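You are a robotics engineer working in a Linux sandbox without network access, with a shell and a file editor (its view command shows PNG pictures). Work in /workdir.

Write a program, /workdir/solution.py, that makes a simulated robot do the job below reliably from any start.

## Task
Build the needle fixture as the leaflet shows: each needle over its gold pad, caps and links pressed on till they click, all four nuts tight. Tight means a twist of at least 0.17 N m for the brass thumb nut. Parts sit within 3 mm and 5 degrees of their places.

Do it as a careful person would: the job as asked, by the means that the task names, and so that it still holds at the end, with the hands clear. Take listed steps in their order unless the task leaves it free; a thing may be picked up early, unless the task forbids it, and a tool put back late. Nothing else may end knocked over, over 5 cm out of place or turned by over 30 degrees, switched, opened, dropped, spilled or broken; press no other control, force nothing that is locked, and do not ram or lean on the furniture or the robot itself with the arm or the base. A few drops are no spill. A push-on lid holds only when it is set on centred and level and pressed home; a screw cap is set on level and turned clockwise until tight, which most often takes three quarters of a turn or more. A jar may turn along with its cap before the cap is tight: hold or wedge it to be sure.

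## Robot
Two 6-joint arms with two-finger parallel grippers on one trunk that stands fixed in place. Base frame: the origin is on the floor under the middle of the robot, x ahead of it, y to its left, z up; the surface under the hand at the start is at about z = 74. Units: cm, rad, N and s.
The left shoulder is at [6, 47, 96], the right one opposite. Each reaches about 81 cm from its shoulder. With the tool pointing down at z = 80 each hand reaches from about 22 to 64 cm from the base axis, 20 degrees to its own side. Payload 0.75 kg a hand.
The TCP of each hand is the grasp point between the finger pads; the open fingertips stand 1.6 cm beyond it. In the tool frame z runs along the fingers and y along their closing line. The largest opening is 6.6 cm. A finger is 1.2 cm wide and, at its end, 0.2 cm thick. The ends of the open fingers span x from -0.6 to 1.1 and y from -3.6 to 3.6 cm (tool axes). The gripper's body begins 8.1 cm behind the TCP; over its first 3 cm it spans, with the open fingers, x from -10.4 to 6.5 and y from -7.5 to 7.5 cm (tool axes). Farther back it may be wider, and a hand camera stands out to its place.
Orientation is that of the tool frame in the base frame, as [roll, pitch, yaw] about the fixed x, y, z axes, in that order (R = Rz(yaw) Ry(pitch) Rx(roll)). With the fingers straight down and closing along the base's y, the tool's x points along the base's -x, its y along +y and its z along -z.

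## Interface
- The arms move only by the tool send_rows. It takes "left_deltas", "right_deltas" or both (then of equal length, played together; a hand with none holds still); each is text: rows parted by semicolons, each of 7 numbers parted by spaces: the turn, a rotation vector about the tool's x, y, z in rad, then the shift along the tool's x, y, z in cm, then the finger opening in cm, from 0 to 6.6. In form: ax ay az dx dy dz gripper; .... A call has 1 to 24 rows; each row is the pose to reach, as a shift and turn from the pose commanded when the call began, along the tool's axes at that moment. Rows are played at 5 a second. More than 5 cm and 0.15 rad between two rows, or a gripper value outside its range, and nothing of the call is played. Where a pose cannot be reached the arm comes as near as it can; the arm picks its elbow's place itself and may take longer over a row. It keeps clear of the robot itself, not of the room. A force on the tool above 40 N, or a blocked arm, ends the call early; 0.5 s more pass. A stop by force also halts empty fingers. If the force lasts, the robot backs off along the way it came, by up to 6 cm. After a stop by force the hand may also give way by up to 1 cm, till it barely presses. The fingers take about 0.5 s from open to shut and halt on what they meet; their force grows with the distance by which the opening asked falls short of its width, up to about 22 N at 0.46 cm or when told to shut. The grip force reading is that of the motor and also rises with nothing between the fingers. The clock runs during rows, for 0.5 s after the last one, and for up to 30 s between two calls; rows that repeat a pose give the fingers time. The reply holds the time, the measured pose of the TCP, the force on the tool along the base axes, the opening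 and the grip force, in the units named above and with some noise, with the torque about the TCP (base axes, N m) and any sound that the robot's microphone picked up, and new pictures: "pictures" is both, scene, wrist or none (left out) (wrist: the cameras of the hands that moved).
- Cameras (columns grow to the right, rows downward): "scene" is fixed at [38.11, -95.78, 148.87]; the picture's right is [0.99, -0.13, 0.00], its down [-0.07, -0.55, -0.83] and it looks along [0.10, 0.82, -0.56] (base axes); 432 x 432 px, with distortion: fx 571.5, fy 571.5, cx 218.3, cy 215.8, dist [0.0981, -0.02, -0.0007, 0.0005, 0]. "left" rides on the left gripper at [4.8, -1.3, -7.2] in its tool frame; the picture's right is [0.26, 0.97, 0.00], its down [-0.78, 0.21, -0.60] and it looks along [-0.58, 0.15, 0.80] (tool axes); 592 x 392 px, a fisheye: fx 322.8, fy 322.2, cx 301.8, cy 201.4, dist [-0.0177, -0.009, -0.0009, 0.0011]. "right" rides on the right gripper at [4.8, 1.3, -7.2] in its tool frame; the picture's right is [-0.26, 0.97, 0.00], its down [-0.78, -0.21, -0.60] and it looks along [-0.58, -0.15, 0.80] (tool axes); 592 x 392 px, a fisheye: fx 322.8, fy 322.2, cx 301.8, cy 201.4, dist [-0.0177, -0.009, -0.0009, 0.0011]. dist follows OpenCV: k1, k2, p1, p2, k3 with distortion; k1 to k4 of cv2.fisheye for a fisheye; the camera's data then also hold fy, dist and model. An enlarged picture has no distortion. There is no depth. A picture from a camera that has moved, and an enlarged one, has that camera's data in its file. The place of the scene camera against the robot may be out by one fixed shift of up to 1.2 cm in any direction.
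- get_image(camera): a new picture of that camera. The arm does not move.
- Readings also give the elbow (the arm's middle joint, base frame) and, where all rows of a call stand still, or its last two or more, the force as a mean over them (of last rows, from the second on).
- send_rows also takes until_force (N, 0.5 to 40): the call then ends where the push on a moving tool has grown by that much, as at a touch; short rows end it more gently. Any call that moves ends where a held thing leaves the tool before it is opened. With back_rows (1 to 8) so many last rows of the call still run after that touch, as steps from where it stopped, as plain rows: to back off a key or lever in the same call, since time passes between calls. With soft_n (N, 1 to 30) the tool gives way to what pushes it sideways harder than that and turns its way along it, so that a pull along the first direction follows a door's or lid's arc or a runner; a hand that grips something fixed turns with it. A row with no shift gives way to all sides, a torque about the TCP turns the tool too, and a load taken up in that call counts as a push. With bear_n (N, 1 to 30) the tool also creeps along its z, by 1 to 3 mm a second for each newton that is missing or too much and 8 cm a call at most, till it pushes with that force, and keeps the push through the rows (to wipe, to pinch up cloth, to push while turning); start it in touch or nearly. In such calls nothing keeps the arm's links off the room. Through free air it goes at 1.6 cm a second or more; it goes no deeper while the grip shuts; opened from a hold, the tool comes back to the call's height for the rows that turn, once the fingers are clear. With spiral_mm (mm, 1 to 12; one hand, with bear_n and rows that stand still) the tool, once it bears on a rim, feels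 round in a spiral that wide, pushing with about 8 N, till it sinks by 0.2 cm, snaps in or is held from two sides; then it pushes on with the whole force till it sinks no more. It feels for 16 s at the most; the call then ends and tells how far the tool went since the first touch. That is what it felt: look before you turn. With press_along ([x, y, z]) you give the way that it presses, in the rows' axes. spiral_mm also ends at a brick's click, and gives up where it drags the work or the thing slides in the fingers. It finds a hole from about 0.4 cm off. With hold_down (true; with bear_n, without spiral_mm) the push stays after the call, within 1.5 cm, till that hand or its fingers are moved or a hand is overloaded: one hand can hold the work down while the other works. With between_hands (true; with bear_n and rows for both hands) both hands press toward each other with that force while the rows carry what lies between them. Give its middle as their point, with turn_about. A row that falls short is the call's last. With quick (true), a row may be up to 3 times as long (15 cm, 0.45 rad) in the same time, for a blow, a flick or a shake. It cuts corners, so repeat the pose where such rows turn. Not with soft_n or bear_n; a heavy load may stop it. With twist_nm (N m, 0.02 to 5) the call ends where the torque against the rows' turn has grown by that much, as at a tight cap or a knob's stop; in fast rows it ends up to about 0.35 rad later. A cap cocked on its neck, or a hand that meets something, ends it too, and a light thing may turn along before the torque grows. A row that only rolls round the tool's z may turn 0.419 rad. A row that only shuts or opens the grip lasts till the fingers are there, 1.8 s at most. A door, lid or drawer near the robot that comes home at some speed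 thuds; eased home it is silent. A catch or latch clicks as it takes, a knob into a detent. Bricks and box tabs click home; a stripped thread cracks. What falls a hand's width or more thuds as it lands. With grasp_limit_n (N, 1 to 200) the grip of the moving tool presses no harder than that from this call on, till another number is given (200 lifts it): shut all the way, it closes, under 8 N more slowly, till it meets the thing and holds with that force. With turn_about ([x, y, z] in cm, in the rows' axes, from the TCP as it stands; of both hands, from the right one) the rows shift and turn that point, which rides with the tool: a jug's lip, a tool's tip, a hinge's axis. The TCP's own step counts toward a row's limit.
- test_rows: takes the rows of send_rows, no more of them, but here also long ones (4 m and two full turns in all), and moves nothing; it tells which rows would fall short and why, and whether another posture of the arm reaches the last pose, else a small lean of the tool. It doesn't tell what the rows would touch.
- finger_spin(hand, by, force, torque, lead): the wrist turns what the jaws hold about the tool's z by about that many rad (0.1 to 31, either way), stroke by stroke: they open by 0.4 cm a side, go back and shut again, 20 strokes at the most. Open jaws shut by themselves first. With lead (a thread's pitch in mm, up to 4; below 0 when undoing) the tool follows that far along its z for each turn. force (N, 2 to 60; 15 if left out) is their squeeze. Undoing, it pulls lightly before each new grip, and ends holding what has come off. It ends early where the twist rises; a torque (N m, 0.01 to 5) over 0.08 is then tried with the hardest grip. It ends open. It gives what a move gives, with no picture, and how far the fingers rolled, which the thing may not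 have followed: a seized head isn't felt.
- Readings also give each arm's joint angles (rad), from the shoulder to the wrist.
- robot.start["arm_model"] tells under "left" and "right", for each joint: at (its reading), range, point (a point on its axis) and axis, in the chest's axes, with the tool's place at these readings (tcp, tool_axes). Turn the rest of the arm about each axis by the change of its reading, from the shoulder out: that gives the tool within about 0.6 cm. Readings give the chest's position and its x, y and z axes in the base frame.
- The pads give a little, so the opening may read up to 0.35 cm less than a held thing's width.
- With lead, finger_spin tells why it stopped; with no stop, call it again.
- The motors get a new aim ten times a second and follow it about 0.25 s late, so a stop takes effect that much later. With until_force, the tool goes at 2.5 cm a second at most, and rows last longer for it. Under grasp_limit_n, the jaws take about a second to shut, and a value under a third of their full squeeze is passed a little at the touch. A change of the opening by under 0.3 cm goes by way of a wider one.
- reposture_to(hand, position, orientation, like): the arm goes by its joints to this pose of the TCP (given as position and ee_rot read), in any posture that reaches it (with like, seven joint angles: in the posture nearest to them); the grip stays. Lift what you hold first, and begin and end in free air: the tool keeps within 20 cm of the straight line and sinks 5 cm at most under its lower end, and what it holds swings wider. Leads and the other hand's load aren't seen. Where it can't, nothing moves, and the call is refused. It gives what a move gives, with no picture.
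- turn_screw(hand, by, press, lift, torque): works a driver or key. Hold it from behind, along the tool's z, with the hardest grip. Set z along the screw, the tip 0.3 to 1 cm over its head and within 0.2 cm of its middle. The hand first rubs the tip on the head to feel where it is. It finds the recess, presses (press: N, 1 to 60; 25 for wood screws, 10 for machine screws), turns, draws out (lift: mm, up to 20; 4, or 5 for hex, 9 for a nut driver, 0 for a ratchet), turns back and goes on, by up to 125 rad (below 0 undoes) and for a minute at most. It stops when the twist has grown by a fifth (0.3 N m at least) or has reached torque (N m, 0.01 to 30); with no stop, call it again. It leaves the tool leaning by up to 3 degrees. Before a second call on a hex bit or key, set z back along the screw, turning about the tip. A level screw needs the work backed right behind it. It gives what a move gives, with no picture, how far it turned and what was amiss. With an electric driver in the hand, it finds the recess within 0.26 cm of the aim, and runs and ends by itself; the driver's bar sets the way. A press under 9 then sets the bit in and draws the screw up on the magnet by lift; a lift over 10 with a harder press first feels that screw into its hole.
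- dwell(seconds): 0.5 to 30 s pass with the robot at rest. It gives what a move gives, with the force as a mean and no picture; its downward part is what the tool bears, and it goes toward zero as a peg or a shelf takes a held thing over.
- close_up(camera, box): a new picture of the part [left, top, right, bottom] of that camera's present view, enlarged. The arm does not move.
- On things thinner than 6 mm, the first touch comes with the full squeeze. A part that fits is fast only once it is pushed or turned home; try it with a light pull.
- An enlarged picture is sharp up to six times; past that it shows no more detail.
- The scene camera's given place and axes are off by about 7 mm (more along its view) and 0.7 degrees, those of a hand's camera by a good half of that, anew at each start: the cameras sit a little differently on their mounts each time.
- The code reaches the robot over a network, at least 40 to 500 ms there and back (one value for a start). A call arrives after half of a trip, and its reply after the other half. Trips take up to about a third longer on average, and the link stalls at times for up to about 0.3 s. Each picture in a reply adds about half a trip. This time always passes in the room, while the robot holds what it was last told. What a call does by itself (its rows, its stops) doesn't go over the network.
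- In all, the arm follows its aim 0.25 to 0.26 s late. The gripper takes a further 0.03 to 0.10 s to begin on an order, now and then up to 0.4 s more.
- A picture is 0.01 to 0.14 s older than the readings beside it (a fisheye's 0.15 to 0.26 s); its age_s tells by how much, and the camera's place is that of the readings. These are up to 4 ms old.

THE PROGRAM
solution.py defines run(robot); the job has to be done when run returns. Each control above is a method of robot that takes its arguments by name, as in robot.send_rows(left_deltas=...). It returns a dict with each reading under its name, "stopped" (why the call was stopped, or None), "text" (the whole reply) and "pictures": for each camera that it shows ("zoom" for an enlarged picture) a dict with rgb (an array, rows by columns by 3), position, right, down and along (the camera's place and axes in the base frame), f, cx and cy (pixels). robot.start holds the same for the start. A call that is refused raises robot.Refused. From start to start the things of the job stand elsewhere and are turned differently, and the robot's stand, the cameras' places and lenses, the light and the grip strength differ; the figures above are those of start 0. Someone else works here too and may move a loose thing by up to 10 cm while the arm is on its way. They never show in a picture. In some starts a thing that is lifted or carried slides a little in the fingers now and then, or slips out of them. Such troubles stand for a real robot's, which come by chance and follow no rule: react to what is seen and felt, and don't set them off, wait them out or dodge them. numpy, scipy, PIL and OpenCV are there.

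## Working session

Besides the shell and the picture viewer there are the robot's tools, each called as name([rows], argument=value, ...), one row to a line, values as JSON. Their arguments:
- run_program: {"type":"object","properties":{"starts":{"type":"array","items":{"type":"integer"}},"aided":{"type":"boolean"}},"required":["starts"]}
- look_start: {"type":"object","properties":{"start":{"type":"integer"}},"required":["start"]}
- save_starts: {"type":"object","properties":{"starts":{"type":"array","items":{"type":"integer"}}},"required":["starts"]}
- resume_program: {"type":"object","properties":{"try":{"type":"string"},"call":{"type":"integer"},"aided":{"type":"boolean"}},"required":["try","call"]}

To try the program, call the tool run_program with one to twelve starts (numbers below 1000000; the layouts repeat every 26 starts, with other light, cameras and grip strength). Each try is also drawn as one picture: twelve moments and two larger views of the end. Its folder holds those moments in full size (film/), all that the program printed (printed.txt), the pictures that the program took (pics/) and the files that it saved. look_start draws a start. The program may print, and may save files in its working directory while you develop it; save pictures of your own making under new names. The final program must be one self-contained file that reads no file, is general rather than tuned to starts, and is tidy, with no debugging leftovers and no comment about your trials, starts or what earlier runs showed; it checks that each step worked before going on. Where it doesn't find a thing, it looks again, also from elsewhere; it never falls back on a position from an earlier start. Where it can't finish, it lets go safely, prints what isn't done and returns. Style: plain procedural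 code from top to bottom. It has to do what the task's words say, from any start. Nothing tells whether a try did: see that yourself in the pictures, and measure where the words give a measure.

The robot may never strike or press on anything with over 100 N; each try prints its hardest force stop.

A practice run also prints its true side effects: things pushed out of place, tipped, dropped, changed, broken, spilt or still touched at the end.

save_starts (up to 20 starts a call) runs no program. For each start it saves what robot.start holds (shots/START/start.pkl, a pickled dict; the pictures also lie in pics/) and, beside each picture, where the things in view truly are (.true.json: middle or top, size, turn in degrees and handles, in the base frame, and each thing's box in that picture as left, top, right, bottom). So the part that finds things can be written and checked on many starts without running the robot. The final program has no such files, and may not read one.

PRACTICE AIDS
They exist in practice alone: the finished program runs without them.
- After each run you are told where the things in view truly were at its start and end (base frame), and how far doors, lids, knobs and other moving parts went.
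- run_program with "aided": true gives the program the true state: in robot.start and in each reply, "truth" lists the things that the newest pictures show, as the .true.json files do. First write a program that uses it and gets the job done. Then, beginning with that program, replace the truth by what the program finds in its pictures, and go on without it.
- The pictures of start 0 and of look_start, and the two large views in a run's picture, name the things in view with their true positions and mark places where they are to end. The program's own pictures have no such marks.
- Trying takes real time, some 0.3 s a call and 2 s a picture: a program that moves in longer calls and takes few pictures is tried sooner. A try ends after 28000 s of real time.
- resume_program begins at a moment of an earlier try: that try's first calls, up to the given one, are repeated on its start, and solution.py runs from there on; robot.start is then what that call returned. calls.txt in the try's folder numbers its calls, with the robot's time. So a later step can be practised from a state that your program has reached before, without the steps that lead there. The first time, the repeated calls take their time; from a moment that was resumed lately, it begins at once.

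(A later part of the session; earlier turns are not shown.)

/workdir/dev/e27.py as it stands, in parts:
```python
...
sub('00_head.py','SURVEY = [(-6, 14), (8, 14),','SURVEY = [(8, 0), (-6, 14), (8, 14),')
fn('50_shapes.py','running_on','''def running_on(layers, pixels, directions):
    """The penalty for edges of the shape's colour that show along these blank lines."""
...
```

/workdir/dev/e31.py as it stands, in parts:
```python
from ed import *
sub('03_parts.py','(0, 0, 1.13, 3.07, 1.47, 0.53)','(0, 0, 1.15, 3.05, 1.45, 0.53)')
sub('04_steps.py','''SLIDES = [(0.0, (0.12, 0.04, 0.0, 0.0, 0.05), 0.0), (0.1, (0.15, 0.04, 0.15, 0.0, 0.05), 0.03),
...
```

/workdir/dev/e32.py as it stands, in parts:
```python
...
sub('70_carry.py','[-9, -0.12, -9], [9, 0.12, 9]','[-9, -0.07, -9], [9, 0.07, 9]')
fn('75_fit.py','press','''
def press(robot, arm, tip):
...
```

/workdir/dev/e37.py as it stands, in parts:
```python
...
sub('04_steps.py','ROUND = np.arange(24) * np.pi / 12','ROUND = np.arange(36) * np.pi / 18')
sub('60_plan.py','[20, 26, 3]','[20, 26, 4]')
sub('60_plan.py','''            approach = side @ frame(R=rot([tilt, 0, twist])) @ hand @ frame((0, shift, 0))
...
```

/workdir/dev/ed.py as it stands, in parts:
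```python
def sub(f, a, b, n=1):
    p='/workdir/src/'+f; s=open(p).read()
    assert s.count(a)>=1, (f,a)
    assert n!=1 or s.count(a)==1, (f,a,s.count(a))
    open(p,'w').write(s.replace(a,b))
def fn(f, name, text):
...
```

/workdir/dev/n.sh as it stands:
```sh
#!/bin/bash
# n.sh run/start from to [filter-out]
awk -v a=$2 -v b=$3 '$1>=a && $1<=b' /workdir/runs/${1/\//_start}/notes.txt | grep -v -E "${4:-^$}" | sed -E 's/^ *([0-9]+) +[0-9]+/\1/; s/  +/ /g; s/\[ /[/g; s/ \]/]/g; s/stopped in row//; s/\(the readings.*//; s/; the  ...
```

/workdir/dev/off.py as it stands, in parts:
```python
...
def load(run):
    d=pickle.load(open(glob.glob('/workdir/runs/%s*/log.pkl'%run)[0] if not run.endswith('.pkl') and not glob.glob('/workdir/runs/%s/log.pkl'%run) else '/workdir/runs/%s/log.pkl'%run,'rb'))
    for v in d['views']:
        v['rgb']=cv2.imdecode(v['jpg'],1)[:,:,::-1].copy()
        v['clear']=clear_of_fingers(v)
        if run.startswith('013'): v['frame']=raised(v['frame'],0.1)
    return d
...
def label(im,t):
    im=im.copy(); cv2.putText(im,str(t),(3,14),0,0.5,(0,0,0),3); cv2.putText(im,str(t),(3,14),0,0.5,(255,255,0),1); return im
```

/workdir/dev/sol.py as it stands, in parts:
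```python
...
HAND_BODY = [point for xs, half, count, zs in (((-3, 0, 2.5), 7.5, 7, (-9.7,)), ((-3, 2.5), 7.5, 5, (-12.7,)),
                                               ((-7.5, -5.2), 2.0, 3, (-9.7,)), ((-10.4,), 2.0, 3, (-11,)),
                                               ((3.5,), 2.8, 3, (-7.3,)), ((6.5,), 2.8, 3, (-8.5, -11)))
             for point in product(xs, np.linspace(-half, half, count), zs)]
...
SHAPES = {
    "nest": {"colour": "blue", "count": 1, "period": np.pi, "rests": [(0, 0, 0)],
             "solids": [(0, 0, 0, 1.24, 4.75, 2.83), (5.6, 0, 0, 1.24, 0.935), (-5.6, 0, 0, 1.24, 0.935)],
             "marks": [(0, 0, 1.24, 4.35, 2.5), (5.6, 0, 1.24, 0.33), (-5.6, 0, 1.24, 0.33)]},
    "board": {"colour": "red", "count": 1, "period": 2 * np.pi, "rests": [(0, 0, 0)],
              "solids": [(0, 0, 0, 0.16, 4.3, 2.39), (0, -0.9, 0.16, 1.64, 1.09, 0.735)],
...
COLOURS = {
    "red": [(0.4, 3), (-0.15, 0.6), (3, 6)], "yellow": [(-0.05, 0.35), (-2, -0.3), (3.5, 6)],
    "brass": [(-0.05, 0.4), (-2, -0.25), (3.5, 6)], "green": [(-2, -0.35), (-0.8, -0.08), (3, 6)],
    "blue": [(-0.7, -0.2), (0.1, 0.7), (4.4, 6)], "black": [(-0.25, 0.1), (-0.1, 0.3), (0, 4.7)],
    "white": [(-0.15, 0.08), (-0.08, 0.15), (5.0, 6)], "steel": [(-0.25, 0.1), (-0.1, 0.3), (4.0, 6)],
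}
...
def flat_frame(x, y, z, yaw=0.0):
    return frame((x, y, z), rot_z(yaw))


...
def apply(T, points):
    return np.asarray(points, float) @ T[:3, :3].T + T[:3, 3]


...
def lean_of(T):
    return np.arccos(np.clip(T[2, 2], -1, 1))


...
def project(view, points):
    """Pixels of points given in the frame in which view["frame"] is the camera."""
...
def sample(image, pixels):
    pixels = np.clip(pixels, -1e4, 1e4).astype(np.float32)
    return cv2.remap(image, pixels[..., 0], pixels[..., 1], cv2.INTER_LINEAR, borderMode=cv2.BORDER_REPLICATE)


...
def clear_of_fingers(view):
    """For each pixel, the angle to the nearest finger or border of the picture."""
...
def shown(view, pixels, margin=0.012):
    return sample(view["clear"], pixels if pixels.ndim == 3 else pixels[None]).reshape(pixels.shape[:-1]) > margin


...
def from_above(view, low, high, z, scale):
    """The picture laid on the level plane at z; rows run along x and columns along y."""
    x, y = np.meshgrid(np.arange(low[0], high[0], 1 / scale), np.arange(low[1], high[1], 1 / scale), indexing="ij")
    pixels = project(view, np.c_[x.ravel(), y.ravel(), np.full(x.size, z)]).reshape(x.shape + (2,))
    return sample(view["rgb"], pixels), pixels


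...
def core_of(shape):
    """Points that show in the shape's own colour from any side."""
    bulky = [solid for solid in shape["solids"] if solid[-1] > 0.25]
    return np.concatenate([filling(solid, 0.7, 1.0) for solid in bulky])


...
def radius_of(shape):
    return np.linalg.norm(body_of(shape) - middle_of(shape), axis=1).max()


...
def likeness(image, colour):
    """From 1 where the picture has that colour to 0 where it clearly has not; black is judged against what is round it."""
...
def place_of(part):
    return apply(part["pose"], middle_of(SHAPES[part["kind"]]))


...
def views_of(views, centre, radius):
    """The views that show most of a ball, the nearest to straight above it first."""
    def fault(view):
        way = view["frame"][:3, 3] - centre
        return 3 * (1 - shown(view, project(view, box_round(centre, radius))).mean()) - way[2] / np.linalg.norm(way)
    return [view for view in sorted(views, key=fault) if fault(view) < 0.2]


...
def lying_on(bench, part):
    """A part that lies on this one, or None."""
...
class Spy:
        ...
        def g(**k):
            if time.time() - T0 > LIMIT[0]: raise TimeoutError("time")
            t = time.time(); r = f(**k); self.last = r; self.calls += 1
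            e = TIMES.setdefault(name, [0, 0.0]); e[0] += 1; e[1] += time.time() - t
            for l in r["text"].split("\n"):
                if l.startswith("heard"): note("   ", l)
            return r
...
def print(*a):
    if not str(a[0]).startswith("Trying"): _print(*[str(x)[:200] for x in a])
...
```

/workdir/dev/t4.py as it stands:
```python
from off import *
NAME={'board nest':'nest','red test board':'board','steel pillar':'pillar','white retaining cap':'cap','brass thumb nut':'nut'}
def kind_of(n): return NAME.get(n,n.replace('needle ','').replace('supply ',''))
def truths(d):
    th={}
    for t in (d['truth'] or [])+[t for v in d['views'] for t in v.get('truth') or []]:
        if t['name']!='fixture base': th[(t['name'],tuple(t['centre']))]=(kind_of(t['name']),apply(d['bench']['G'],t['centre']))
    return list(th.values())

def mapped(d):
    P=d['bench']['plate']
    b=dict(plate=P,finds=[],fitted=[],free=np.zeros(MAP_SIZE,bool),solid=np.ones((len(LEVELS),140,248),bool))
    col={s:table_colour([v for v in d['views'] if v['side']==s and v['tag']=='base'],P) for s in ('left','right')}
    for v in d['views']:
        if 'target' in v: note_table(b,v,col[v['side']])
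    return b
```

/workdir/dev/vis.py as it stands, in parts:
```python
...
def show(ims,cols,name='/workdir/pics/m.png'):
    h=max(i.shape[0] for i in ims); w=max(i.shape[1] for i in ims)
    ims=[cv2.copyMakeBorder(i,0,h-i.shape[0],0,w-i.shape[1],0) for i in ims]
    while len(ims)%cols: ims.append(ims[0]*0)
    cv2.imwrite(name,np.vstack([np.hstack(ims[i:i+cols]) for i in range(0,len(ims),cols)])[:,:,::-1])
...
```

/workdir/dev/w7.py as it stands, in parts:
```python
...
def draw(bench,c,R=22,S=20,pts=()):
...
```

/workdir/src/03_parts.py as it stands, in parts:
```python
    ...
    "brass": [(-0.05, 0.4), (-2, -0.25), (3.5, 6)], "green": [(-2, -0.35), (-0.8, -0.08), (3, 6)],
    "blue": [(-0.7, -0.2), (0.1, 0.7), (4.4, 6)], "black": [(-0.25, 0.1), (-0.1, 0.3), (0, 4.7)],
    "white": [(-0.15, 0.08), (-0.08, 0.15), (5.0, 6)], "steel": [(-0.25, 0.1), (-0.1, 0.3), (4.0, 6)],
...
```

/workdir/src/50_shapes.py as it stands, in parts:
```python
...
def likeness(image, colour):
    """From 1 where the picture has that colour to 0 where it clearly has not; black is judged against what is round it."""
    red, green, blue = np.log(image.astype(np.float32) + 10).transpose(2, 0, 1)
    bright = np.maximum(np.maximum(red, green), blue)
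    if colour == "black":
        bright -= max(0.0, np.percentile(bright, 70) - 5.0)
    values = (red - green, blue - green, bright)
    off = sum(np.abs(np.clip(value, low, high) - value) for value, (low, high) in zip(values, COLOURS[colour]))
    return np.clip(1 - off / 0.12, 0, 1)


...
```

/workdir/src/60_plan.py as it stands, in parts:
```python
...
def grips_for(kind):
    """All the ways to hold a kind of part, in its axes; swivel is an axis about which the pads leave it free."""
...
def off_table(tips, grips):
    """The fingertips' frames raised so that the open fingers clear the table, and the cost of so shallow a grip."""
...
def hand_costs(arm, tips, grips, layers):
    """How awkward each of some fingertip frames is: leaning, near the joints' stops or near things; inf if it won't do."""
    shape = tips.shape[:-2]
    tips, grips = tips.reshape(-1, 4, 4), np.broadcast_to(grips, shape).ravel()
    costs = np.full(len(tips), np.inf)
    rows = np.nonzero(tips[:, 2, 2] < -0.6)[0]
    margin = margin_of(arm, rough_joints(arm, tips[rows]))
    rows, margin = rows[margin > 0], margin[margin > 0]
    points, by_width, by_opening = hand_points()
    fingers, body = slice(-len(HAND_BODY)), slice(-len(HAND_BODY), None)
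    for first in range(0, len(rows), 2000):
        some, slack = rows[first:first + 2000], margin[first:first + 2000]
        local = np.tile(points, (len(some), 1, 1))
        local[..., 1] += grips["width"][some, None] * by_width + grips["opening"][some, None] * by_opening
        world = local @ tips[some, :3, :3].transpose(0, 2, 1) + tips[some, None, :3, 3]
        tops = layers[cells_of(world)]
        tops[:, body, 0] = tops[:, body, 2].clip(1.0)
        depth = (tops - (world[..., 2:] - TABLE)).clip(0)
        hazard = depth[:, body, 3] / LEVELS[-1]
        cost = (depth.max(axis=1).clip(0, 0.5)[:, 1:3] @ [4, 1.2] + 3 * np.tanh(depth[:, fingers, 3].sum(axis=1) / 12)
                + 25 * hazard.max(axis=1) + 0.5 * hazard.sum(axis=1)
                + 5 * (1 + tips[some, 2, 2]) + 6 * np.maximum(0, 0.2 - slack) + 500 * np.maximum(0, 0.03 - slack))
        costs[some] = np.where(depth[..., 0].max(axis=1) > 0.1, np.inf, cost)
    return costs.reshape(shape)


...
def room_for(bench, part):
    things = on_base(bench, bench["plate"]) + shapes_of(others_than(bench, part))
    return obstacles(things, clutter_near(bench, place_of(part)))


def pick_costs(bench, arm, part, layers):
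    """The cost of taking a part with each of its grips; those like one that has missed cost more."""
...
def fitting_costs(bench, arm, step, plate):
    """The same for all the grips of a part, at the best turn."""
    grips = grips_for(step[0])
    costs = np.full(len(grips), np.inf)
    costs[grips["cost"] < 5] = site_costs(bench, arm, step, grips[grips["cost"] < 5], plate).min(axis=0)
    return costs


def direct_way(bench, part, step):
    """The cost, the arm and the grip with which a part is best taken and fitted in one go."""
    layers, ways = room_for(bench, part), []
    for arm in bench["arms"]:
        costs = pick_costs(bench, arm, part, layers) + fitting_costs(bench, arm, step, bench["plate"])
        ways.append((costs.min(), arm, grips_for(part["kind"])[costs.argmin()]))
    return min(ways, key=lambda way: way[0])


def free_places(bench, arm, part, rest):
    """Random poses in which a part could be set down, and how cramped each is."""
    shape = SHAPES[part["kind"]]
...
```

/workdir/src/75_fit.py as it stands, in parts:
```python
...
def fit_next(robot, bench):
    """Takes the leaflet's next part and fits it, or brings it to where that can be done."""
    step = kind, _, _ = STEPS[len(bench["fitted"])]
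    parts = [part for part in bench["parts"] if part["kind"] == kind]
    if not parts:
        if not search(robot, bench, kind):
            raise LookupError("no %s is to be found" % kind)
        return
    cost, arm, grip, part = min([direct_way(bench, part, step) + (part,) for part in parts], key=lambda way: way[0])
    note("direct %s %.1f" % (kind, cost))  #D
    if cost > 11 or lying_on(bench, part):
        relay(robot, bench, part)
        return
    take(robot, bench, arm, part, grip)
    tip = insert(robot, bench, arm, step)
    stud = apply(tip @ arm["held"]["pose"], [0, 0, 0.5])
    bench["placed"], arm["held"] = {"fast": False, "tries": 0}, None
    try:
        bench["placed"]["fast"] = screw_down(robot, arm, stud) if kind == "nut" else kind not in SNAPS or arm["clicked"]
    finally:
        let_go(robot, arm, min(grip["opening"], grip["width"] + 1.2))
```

```bash
cd /workdir/dev; cat s1.py; cat off.py; for s in 15 16 17; do echo == $s; W=250 ./n.sh 023/$s 160 400 "dots|calibrated|blotch"; done; ls ../runs/023_start16
```

```text
from off import *
# usage: s1.py size cols run:n,n,n run:tag ...
size,cols=int(sys.argv[1]),int(sys.argv[2]); ims=[]
for arg in sys.argv[3:]:
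    run,sel=arg.split(':')[:2]; raw=arg.count(':')>1
    d=pickle.load(open('/workdir/runs/%s/log.pkl'%run.replace('/','_start'),'rb'))
    for v in d['views']:
        if (sel[0].isdigit() and str(v['n']) in sel.split(',')) or (not sel[0].isdigit() and sel in v['tag']):
            v['rgb']=cv2.imdecode(v['jpg'],1)[:,:,::-1].copy(); im=v['rgb']
            if 'fit' in v:
                k,T=v['fit']
                if raw:
                    c=cut_out(dict(v,clear=np.ones(im.shape[:2],np.float32)),apply(T,middle_of(SHAPES[k])),radius_of(SHAPES[k])+float(arg.split(':')[2]),size/2/(radius_of(SHAPES[k])+float(arg.split(':')[2])))
                    c['rgb']=c['rgb'].clip(0,255).astype(np.uint8); v=dict(v,**c); v.pop('model',0); v.pop('fy',0)
                im=dots_on(v,edges_from(SHAPES[k],T,v['frame'][:3,3]),r=1.0)
            ims.append(label(cv2.resize(im,(size,size*im.shape[0]//im.shape[1]),interpolation=cv2.INTER_AREA),'%s %d %s'%(run,v['n'],v['tag'])))
show(ims,cols)
import sys, pickle, time, glob, json
sys.path.insert(0,'/workdir/dev')
import os
os.environ["OPENBLAS_NUM_THREADS"]="1"
from sol import *
cv2.setNumThreads(1)
from vis import show, plot, scatter
np.set_printoptions(precision=3, suppress=True, linewidth=170)
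def load(run):
    d=pickle.load(open(glob.glob('/workdir/runs/%s*/log.pkl'%run)[0] if not run.endswith('.pkl') and not glob.glob('/workdir/runs/%s/log.pkl'%run) else '/workdir/runs/%s/log.pkl'%run,'rb'))
    for v in d['views']:
        v['rgb']=cv2.imdecode(v['jpg'],1)[:,:,::-1].copy()
        v['clear']=clear_of_fingers(v)
        if run.startswith('013'): v['frame']=raised(v['frame'],0.1)
    return d
def sm(v):
    if 'smooth' not in v: v['smooth']=cv2.GaussianBlur(v['rgb'].astype(np.float32),(0,0),0.8)
    return v
def dots_on(v,P,col=(255,0,255),im=None,r=1):
    im=v['rgb'].copy() if im is None else im
    for u in project(v,np.asarray(P)[:,:3]):
        if abs(u).max()<5000: cv2.circle(im,(int(u[0]*16),int(u[1]*16)),int(r*16),col,-1,cv2.LINE_AA,4)
    return im
def label(im,t):
    im=im.copy(); cv2.putText(im,str(t),(3,14),0,0.5,(0,0,0),3); cv2.putText(im,str(t),(3,14),0,0.5,(255,255,0),1); return im
== 15
166 inspect nest 0.65 -> 0.70 [40.6 4.5 74.6] lean 0
== 16
162 inspect nest 0.42 -> 0.50 [42.2 0.9 74.6] lean 0
162 search nest 14
== 17
163 inspect black arm 0.57 -> 0.40 [66.3 -30.6 76.3] lean 122
167 inspect black arm 0.38 -> 0.32 [66.2 -8.4 76.3] lean 66
167 search black arm 14
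219 inspect black arm 0.52 -> 0.51 [49.1 -1. 75.] lean 86
calls.txt
film
film.png
log.pkl
notes.txt
pics
printed.txt
solution.py
```

```bash
cd /workdir/dev; cat > y1.py <<'E'
from off import *
ims=[]
for run,c in (('023_start15',(40.6,4.5)),('023_start16',(42.2,.9)),('023_start17',(49,-1))):
    d=load(run)
    for t in d['truth']:
        if 'nest' in t['name'] or 'needle arm' in t['name'] or 'arm' in t['name']: print(run,t['name'],t['centre'],t.get('yaw'),t.get('size'))
    vs=[v for v in d['views'] if 'target' in v]
    vs=views_of(vs,np.r_[c,74.5],6)[:3]
    for v in vs:
        im,_=from_above(v,np.array(c)-11,np.array(c)+11,74.8,18)
        ims.append(label(im[::-1,::-1].copy(),'%s %d'%(run,v['n'])))
show(ims,3)
E
python3 y1.py
```

```text
023_start15 board nest [41.5, 3.7, 74.6] -87.0 [13.1, 5.7, 1.2]
023_start15 red needle arm [56.8, 16.3, 75.9] 0.0 [1.8, 9.0, 2.1]
023_start15 yellow needle arm [62.8, 27.7, 74.5] 112.0 [1.8, 7.9, 2.1]
023_start15 green needle arm [49.8, 17.5, 75.0] 94.0 [1.8, 7.9, 2.1]
023_start15 black needle arm [41.8, 5.6, 75.1] -142.0 [1.8, 9.0, 2.1]
023_start16 board nest [41.6, 1.5, 74.6] -78.0 [13.1, 5.7, 1.2]
023_start16 red needle arm [56.8, 16.3, 75.9] 0.0 [1.8, 9.0, 2.1]
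023_start16 yellow needle arm [38.4, 8.8, 74.5] 124.0 [1.8, 7.9, 2.1]
023_start16 green needle arm [61.4, 16.8, 75.9] 0.0 [1.8, 7.9, 2.1]
023_start16 black needle arm [46.6, 14.8, 75.9] 12.0 [1.8, 9.0, 2.1]
023_start17 board nest [32.7, -38.2, 74.6] -142.0 [13.1, 5.7, 1.2]
023_start17 red needle arm [55.0, 7.8, 74.5] -85.0 [1.8, 9.0, 2.1]
023_start17 yellow needle arm [37.9, -11.1, 74.5] -78.0 [1.8, 7.9, 2.1]
023_start17 green needle arm [55.8, 0.6, 75.9] -1.0 [1.8, 7.9, 2.1]
023_start17 black needle arm [48.8, -0.7, 75.1] 172.0 [1.8, 9.0, 2.1]
```

View /workdir/pics/m.png

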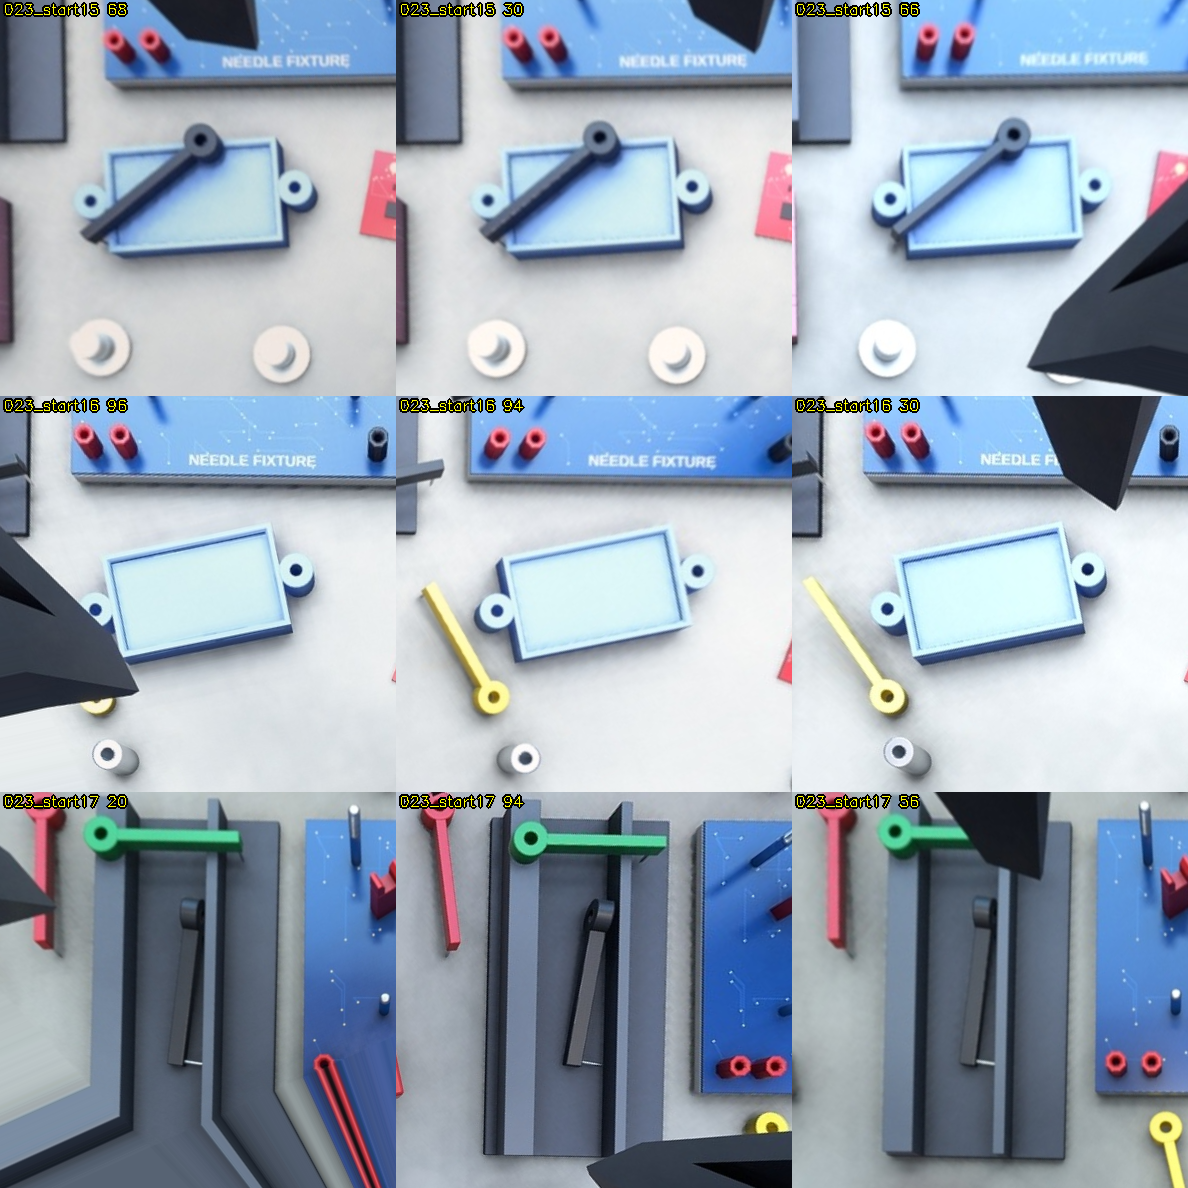

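```bash
cd /workdir/dev; cat > y2.py <<'E'
from off import *
import collections
rows=collections.defaultdict(list)
for f in sorted(glob.glob('/workdir/runs/02[023]_start*/log.pkl')):
    run=f.split('/')[-2]
    d=pickle.load(open(f,'rb')); bench=d['snap'].get('ready')
    if not bench: continue
    vs=[v for v in d['views'] if 'target' in v][:14]
    for v in vs:
        v['rgb']=cv2.imdecode(v['jpg'],1)[:,:,::-1].copy(); v['clear']=clear_of_fingers(v)
    parts=list(bench['parts'])
    if run=='023_start16' and not any(p['kind']=='nest' for p in parts): parts.append(dict(kind='nest',pose=flat_frame(42.2,.9,74,np.radians(-78))))
    for p in parts:
        sh=SHAPES[p['kind']]
        for v in views_of(vs,place_of(p),radius_of(sh))[:2]:
            px=project(v,apply(p['pose'],core_of(sh))); ok=shown(v,px)
            if ok.mean()<0.8: continue
            c=np.log(sample(v['rgb'],px[None])[0][ok].astype(float)+10); lk=sample(likeness(v['rgb'],sh['colour']),px[None])[0][ok].mean()
            rows[p['kind']].append((run,*np.median(np.c_[c[:,0]-c[:,1],c[:,2]-c[:,1],c.max(axis=1)],axis=0),lk))
for k,r in rows.items():
    a=np.array([x[1:] for x in r]); print(k,len(a),'min',a.min(0).round(2),'med',np.median(a,0).round(2),'max',a.max(0).round(2),COLOURS[SHAPES[k]['colour']])
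    for x in sorted(r,key=lambda x:x[-1])[:3]:
        if x[-1]<0.6: print('     ',x[0],np.round(x[1:],2))
E
python3 y2.py
```

```text
nest 44 min [-0.3  -0.03  5.33  0.  ] med [-0.24  0.12  5.57  0.92] max [-0.    0.29  5.58  0.99] [(-0.7, -0.2), (0.1, 0.7), (4.4, 6)]
      020_start13 [-0.   -0.03  5.44  0.  ]
      020_start3 [-0.01 -0.02  5.38  0.02]
      023_start16 [-0.11  0.01  5.56  0.1 ]
board 48 min [ 0.   -0.03  5.24  0.  ] med [0.46 0.07 5.56 0.56] max [0.76 0.17 5.58 0.59] [(0.4, 3), (-0.15, 0.6), (3, 6)]
      023_start7 [0.   0.   5.58 0.  ]
      022_start7 [0.   0.   5.58 0.  ]
      023_start16 [ 0.02 -0.    5.58  0.05]
cap 95 min [-0.07 -0.03  5.26  0.07] med [-0.01  0.    5.58  1.  ] max [0.76 0.08 5.58 1.  ] [(-0.15, 0.08), (-0.08, 0.15), (5.0, 6)]
      020_start9 [0.76 0.08 5.49 0.07]
      020_start1 [-0.07  0.01  5.26  0.59]
pillar 192 min [-0.47 -0.02  4.6   0.25] med [-0.03  0.01  5.24  1.  ] max [0.03 0.49 5.58 1.  ] [(-0.25, 0.1), (-0.1, 0.3), (4.0, 6)]
      020_start9 [-0.47  0.49  5.21  0.25]
nut 191 min [-0.09 -0.75  4.76  0.  ] med [ 0.02 -0.4   5.56  1.  ] max [0.27 0.28 5.58 1.  ] [(-0.05, 0.4), (-2, -0.25), (3.5, 6)]
      020_start1 [-0.07  0.04  5.41  0.  ]
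      020_start9 [ 0.27 -0.07  5.57  0.  ]
      020_start9 [-0.09  0.28  5.2   0.  ]
red link 46 min [-0.01 -0.02  4.78  0.  ] med [0.78 0.1  5.41 1.  ] max [1.   0.17 5.57 1.  ] [(0.4, 3), (-0.15, 0.6), (3, 6)]
      020_start13 [-0.01 -0.02  5.31  0.  ]
black link 47 min [-0.15  0.03  3.83  0.21] med [-0.06  0.09  4.62  1.  ] max [-0.01  0.16  5.27  1.  ] [(-0.25, 0.1), (-0.1, 0.3), (0, 4.7)]
      020_start13 [-0.13  0.13  5.27  0.21]
      020_start3 [-0.15  0.11  4.91  0.46]
      020_start5 [-0.06  0.08  4.73  0.49]
red arm 48 min [0.57 0.03 5.12 0.96] med [0.71 0.13 5.43 0.99] max [1.13 0.22 5.56 1.  ] [(0.4, 3), (-0.15, 0.6), (3, 6)]
yellow arm 47 min [-0.02 -0.91  4.7   0.  ] med [ 0.01 -0.55  5.57  0.98] max [ 0.12 -0.04  5.58  1.  ] [(-0.05, 0.35), (-2, -0.3), (3.5, 6)]
      020_start3 [-0.01 -0.04  4.7   0.  ]
green arm 48 min [-1.14 -0.48  4.69  0.  ] med [-0.77 -0.29  5.23  0.98] max [-0.08  0.12  5.57  1.  ] [(-2, -0.35), (-0.8, -0.08), (3, 6)]
      020_start3 [-0.08  0.12  4.82  0.  ]
black arm 45 min [-0.2  -0.02  3.97  0.  ] med [-0.1   0.13  4.78  0.98] max [-0.01  0.23  5.34  1.  ] [(-0.25, 0.1), (-0.1, 0.3), (0, 4.7)]
      020_start3 [-0.01 -0.02  5.34  0.  ]
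      020_start9 [-0.19  0.18  4.2   0.57]
```

```bash
cd /workdir/dev; cat w9.py; cat > y3.py <<'E'
from w7 import *
ims=[]
for run,kind in (('023_start2','pillar'),('023_start7','nut'),('023_start8','pillar'),('023_start16','nut')):
    d=pickle.load(open('/workdir/runs/%s/log.pkl'%run,'rb')); bench=d['snap']['ready']; arm=bench['arms'][0]
    part=max([p for p in bench['parts'] if p['kind']==kind],key=lambda p:place_of(p)[0])
    layers=room_for(bench,part); free=layers.copy(); free[...,3]=-1
    c=pick_costs(bench,arm,part,layers); c0=pick_costs(bench,arm,part,free); g=grips_for(kind)
    tips=off_table(part['pose']@g['approach'],g)[0]
    print(run,place_of(part))
    haz=c-c0; seen=[]
    for w in (1,2.5,6):
        i=np.nanargmin(np.where(np.isfinite(c),c0+w*haz,np.inf))
        print('  w',w,'c0 %.1f haz %.1f gripcost %.1f lean %.0f open %.1f'%(c0[i],haz[i],g['cost'][i],np.degrees(np.pi-lean_of(tips[i])),g['opening'][i]),tips[i][:3,0].round(2))
        ims.append(draw(bench,place_of(part),pts=apply(tips[i],np.r_[HAND_BODY,[[0,0,0]]]),R=16,S=12))
show(ims,3)
E
python3 y3.py 2>&1 | grep -v -i warn
```

```text
from w7 import *
if __name__=='__main__':
  ims=[]
  for run,call,kind in (('022_start2',440,'pillar'),('022_start7',896,'nut'),('022_start8',577,'pillar'),('022_start8',609,'pillar')):
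    d,bench=snap(run,call)
    ps=[p for p in bench['parts'] if p['kind']==kind]
    part=max(ps,key=lambda p:place_of(p)[0]*(1 if call!=609 else -1)); part.pop('failed',0)
    print(run,place_of(part),np.degrees(lean_of(part['pose'])).round())
    layers=room_for(bench,part); free=layers.copy(); free[...,3]=-1
    g=grips_for(kind); best=(np.inf,None)
    for arm in bench['arms']:
        t0=time.time(); c=pick_costs(bench,arm,part,layers); t0=time.time()-t0; c0=pick_costs(bench,arm,part,free)
        tips=part['pose']@g['approach']
        for i in list(np.argsort(c)[:3]):
            if np.isfinite(c[i]): print('  ',arm['side'],'cost %.1f clutter %.1f'%(c[i],c[i]-c0[i]),'lean %.0f'%np.degrees(np.pi-lean_of(tips[i])),'x',tips[i][:3,0].round(1),'y',tips[i][:3,1].round(1),'margin %.2f'%margin_of(arm,rough_joints(arm,tips[i])),g['cost'][i],'%.2fs'%t0)
        best=min(best,(c.min(),tips[c.argmin()]),key=lambda w:w[0])
    ims.append(draw(bench,place_of(part),pts=np.r_[[place_of(part)],apply(best[1],HAND_BODY)[::2]] if best[1] is not None else [],R=20,S=12))
  for r in ('2','7','8'): ims.append(cv2.resize(cv2.imread(sorted(glob.glob('/workdir/runs/022_start%s/film/*.png'%r))[0])[:,:,::-1],(480,480)))
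  show(ims,4)
  haz=c-c0; seen=[]
023_start2 [ 72.985 -28.669  75.21 ]
  w 1 c0 7.0 haz 10.5 gripcost 5.0 lean 43 open 3.2 [ 0.72 -0.13  0.68]
  w 2.5 c0 14.4 haz 5.6 gripcost 11.8 lean 43 open 6.6 [-0.72  0.13 -0.68]
  w 6 c0 15.2 haz 5.5 gripcost 12.6 lean 43 open 5.8 [-0.72  0.13 -0.68]
023_start7 [ 70.786 -24.791  74.919]
  w 1 c0 7.3 haz 3.1 gripcost 5.0 lean 43 open 4.0 [ 0.69 -0.25  0.68]
  w 2.5 c0 13.9 haz 0.0 gripcost 11.8 lean 43 open 6.6 [ 0.72 -0.13  0.68]
  w 6 c0 13.9 haz 0.0 gripcost 11.8 lean 43 open 6.6 [ 0.72 -0.13  0.68]
023_start8 [ 64.585 -16.869  75.211]
  w 1 c0 0.7 haz 0.0 gripcost 0.0 lean 26 open 3.2 [0.69 0.58 0.44]
  w 2.5 c0 0.7 haz 0.0 gripcost 0.0 lean 26 open 3.2 [0.69 0.58 0.44]
  w 6 c0 0.7 haz 0.0 gripcost 0.0 lean 26 open 3.2 [0.69 0.58 0.44]
023_start16 [ 67.966 -24.928  74.922]
  w 1 c0 7.2 haz 0.0 gripcost 5.0 lean 43 open 4.0 [ 0.63 -0.37  0.68]
  w 2.5 c0 7.2 haz 0.0 gripcost 5.0 lean 43 open 4.0 [ 0.63 -0.37  0.68]
  w 6 c0 7.2 haz 0.0 gripcost 5.0 lean 43 open 4.0 [ 0.63 -0.37  0.68]
```

View /workdir/pics/m.png

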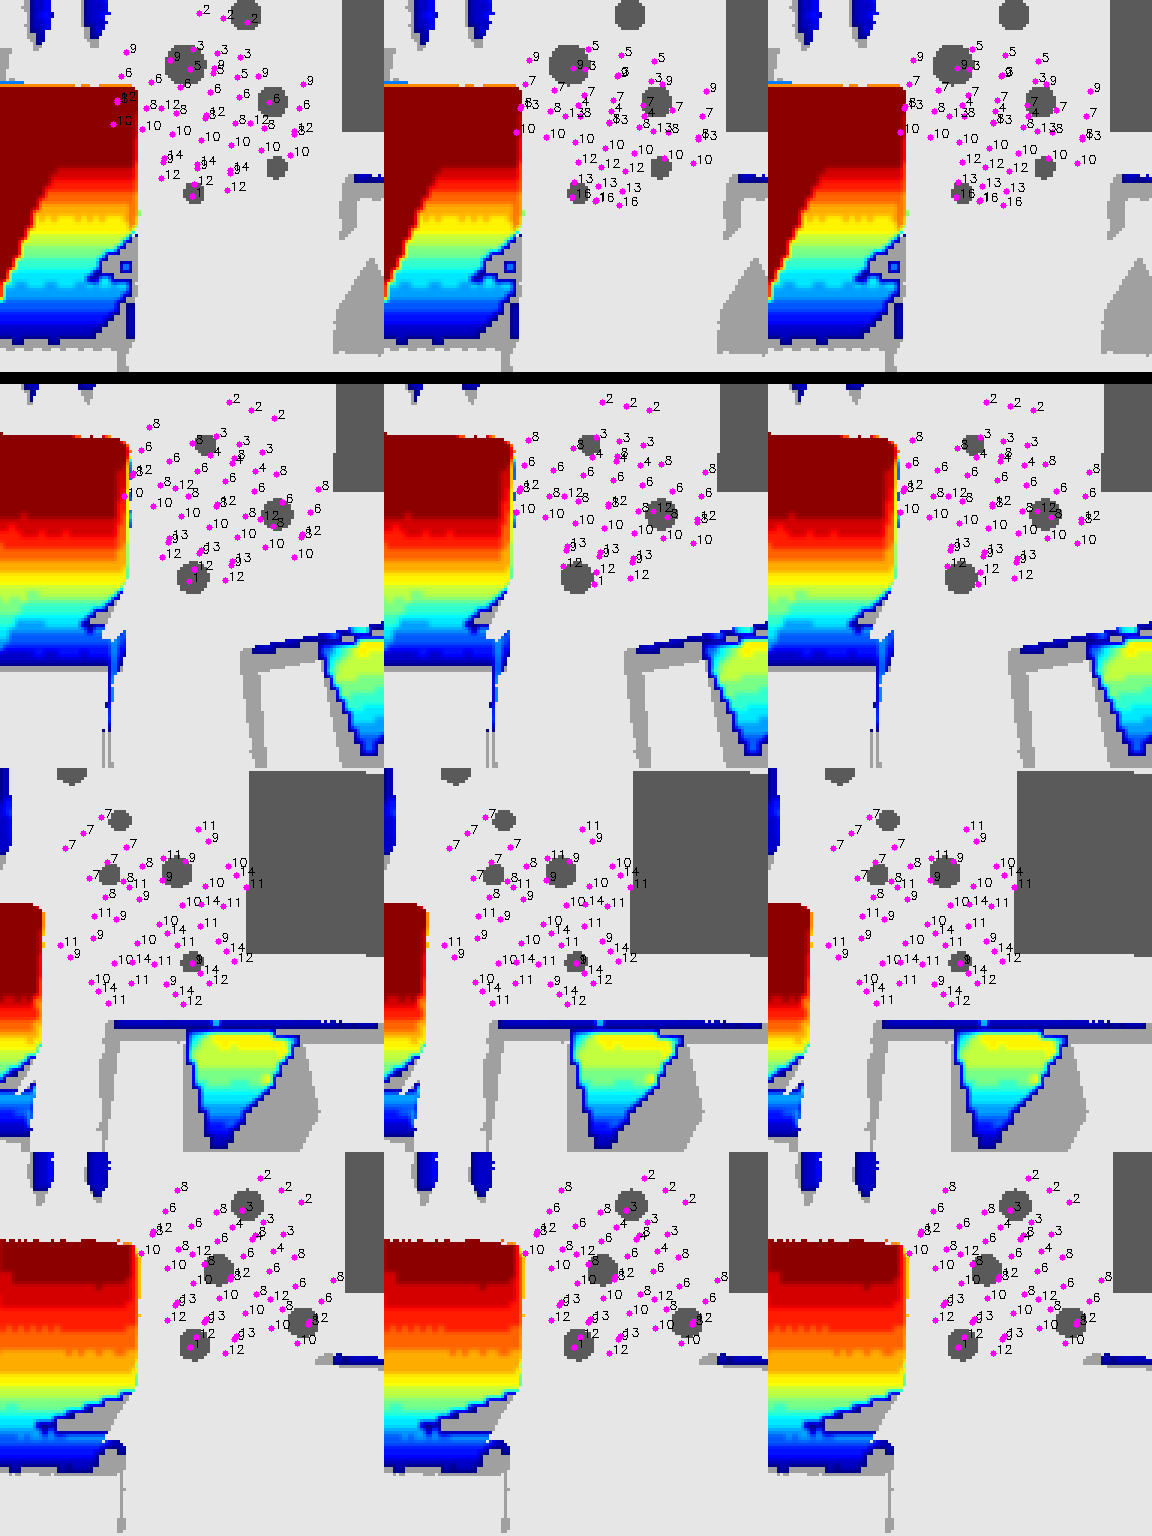

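```bash
cd /workdir/dev; cat ed.py; cat > e38.py <<'E'
from ed import *
sub('50_shapes.py','''    values = (red - green, blue - green, bright)
    off = sum(np.abs(np.clip(value, low, high) - value) for value, (low, high) in zip(values, COLOURS[colour]))
''','''    values, paler = (red - green, blue - green, bright), np.interp(bright, [5.4, 5.53], [1.0, 0.4])
    off = sum(np.abs(np.clip(value, np.minimum(low, low * paler), np.maximum(high, high * paler)) - value)
              for value, (low, high) in zip(values, COLOURS[colour]))
''')
sub('50_shapes.py','''"""From 1 where the picture has that colour to 0 where it clearly has not; black is judged against what is round it."""''',
'''"""From 1 where the picture has that colour to 0 where it clearly has not.

    Black is judged against what is round it, and any colour may be paler where the picture is overexposed.
    """''')
sub('03_parts.py','"blue": [(-0.7, -0.2), (0.1, 0.7), (4.4, 6)]','"blue": [(-0.7, -0.18), (0.07, 0.7), (4.4, 6)]')
sub('60_plan.py','25 * hazard.max(axis=1) + 0.5 * hazard.sum(axis=1)','55 * hazard.max(axis=1) + hazard.sum(axis=1)')
fn('60_plan.py','direct_way','''def direct_way(bench, part, step):
    """The cost, the arm and the grip with which a part is best taken and fitted in one go; no grip if that is too awkward."""
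    layers, ways, easiest = room_for(bench, part), [], np.inf
    for arm in bench["arms"]:
        costs = pick_costs(bench, arm, part, layers)
        easiest = min(easiest, costs.min())
        costs += fitting_costs(bench, arm, step, bench["plate"])
        ways.append((costs.min(), arm, grips_for(part["kind"])[costs.argmin()]))
    cost, arm, grip = min(ways, key=lambda way: way[0])
    return cost, arm, grip if cost < max(11, easiest + 5) else None
''')
sub('75_fit.py','if cost > 11 or lying_on(bench, part):','if grip is None or lying_on(bench, part):')
E
python3 e38.py && ./build.sh && grep -n missed mock.py; time python3 mock.py 5 2>&1 | tail -15
```

```text
def sub(f, a, b, n=1):
    p='/workdir/src/'+f; s=open(p).read()
    assert s.count(a)>=1, (f,a)
    assert n!=1 or s.count(a)==1, (f,a,s.count(a))
    open(p,'w').write(s.replace(a,b))
def fn(f, name, text):
    import re
    p='/workdir/src/'+f; s=open(p).read()
    m=re.search(r'^(@cache\n)?def %s\(.*?(?=\n\n\n|\Z)' % name, s, re.S|re.M)
    assert m, name
    new=text.strip('\n')
    end=m.end()
    if not new: s=s[:m.start()].rstrip('\n')+('\n\n\n' if not s[:m.start()].rstrip('\n').split('\n')[-1].startswith('# --') else '\n\n')+s[end:].lstrip('\n')
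    else: s=s[:m.start()]+new+s[end:]
    open(p,'w').write(s.rstrip('\n')+'\n')
2492 solution.py
  File "/workdir/dev/sol.py", line 2373, in build
    go_on(robot, bench)
    ~~~~~^^^^^^^^^^^^^^
  File "/workdir/dev/sol.py", line 2363, in go_on
    fit_next(robot, bench)
    ~~~~~~~~^^^^^^^^^^^^^^
  File "/workdir/dev/sol.py", line 2163, in fit_next
    cost, arm, grip, part = min([direct_way(bench, part, step) + (part,) for part in parts], key=lambda way: way[0])
                                 ~~~~~~~~~~^^^^^^^^^^^^^^^^^^^
  File "/workdir/dev/sol.py", line 1619, in direct_way
    costs = pick_costs(bench, arm, part, layers)
  File "/workdir/dev/sol.py", line 1588, in pick_costs
    for tip in bench["missed"]:
               ~~~~~^^^^^^^^^^
KeyError: 'missed'
real	0m1.488s
user	0m1.278s
sys	0m0.184s
```

```bash
cd /workdir/dev; cat mock.py
```

```text
from t4 import *
import sol
class Refused(Exception): pass
class Mock:
    Refused=Refused
    def __init__(s,b):
        s.b=b; s.arms={a['side']:a for a in b['arms']}; s.q={k:a['q'].copy() for k,a in s.arms.items()}
        s.aim={k:forward(a,a['q'])[0] for k,a in s.arms.items()}; s.w={k:6.6 for k in s.q}; s.stop={k:0 for k in s.q}; s.t=0; s.strokes=0; s.start=s.reply(); s.low=99
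    def reply(s,stopped=None):
        r=dict(stopped=stopped,text='a snap' ,pictures={})
        for k,a in s.arms.items():
            T=forward(a,s.q[k])[0]
            r.update({k+'_position':T[:3,3],k+'_ee_rot':Rotation.from_matrix(T[:3,:3]).as_euler('xyz'),k+'_joint angles':np.insert(s.q[k],2,0),k+'_grip_width':s.w[k],k+'_contact_force':[0,0,0],k+'_moment':[0,0,0]})
        return r
    def go(s,k,T):
        a=s.arms[k]; q=read_joints(a,T,s.q[k]); q=read_joints(a,T,q); q=np.clip(s.q[k],2*q-lead(a,q,1),2*q-lead(a,q,-1))
        c=np.clip(q,a['range'][:,0],a['range'][:,1])
        if abs(c-q).max()>0.01: print('      RANGE',k,(q-c).round(2),TAG[0])
        s.q[k]=c
    def send_rows(s,pictures=None,twist_nm=None,**k):
        (name,text),=k.items(); k=name.split('_')[0]
        rows=np.array([[float(x) for x in r.split()] for r in text.split(';')]); assert 1<=len(rows)<=24,len(rows)
        prev=np.eye(4); s.t+=0.2*len(rows)+0.8
        for r in rows:
            T=frame(r[3:6],rot(r[:3])); d=frame_step(inv(prev)@T); prev=T
            roll=abs(d[3:5]).max()<1e-3 and abs(d[:3]).max()<1e-3
            if np.linalg.norm(d[:3])>5 or np.linalg.norm(d[3:])>(0.419 if roll else 0.15) or not 0<=r[6]<=6.6: print('      REFUSED',d,r[6],TAG[0]); raise Refused('row')
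        for r in rows:
            T=s.aim[k]@frame(r[3:6],rot(r[:3])); s.go(k,T); s.w[k]=max(r[6],s.stop[k])
        s.aim[k]=T
        if twist_nm:
            s.strokes+=1
            if s.strokes%8 in (7,0): return s.reply('torque')
        return s.reply()
    def reposture_to(s,hand,position,orientation,like):
        s.q[hand]=np.array(like)[JOINTS]; s.aim[hand]=frame(position,Rotation.from_euler('xyz',orientation).as_matrix()); s.go(hand,s.aim[hand]); s.t+=2
        return s.reply()
    def pic(s,k):
        a=s.arms[k]; T=forward(a,s.q[k])[0]@a['mount']; s.t+=2.2
        return dict(a['lens'],rgb=np.zeros((392,592,3),np.uint8),position=T[:3,3],right=T[:3,0],down=T[:3,1],along=T[:3,2])
    def get_image(s,camera): return dict(s.reply(),pictures={camera:s.pic(camera)})
    def close_up(s,camera,box):
        assert 0<=box[0]<box[2]<=592 and 0<=box[1]<box[3]<=392,box
        return dict(s.reply(),pictures={'zoom':s.pic(camera)})
def mock_run(b):
    for a in b['arms']: a.update(reach=upright_reach(a,b['plate'][:3,3]),grip=6.6,width=6.6); a['aim']=forward(a,a['q'])[0]; a.setdefault('table',np.zeros(3))
    b.update({'base lost':False,'placed':None,'refits':0,'lost':[]}); b['front edge']=np.argmax(b['free'].sum(axis=1) > 30 / CELL) + int(1.5 / CELL)
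    m=Mock(b); robot=Spy(m); SPY[:]=[robot]; BENCH[:]=[b]; NOTES.clear()
    sol.sight_plate=lambda view,plate,rough=False: dict(frame=inv(plate)@view['frame'],count=50)
    sol.make_out=lambda views,kind,guesses,*a,**k: guesses[0]
    sol.merit_of=lambda *a:0.8; sol.wrong_way_up=lambda *a:False
    sol.hunt=lambda cuts,shape,pose,*a,**k: pose
    sol.fit=lambda cuts,shape,pose,*a,**k: pose
    sol.rate=lambda *a: np.array([0.8,0.8])
    sol.cuts_around=lambda *a: []
    sol.examine=lambda bench,views,kind,guess,rolls: dict(kind=kind,pose=guess,merit=0.8)
    def locate(robot,bench,arm,guess): return view_from(robot,arm,guess,36,0.55)
    sol.locate_base=locate
    sol.calibrate=lambda *a:[1]*3
    def search(robot,bench,kind): print('   search',kind); bench['fitted'].append(dict(kind=kind,goal=flat_frame(*STEPS[len(bench['fitted'])][1]))); return True
    sol.search=search
    def close(robot,arm,tip,grip): m.stop[arm['side']]=grip['width']-0.1; return CLOSE(robot,arm,tip,grip)
    sol.close_on=close
    def lg(robot,arm,opening): LET(robot,arm,opening); m.stop[arm['side']]=0
    sol.let_go=lg
    build(robot,b); stand_clear(robot,b)
    print('fitted',len(b['fitted']),'sim time %.0f'%m.t,'calls',robot.calls)
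CLOSE,LET=close_on,let_go
if __name__=='__main__':
    for run in sys.argv[1:]:
        print('==',run); t=time.time()
        mock_run(pickle.load(open('/tmp/bench_014_start%s.pkl'%run,'rb')))
        open('/tmp/notes_%s.txt'%run,'w').write('\n'.join(NOTES)); print('cpu %.0f'%(time.time()-t))
```

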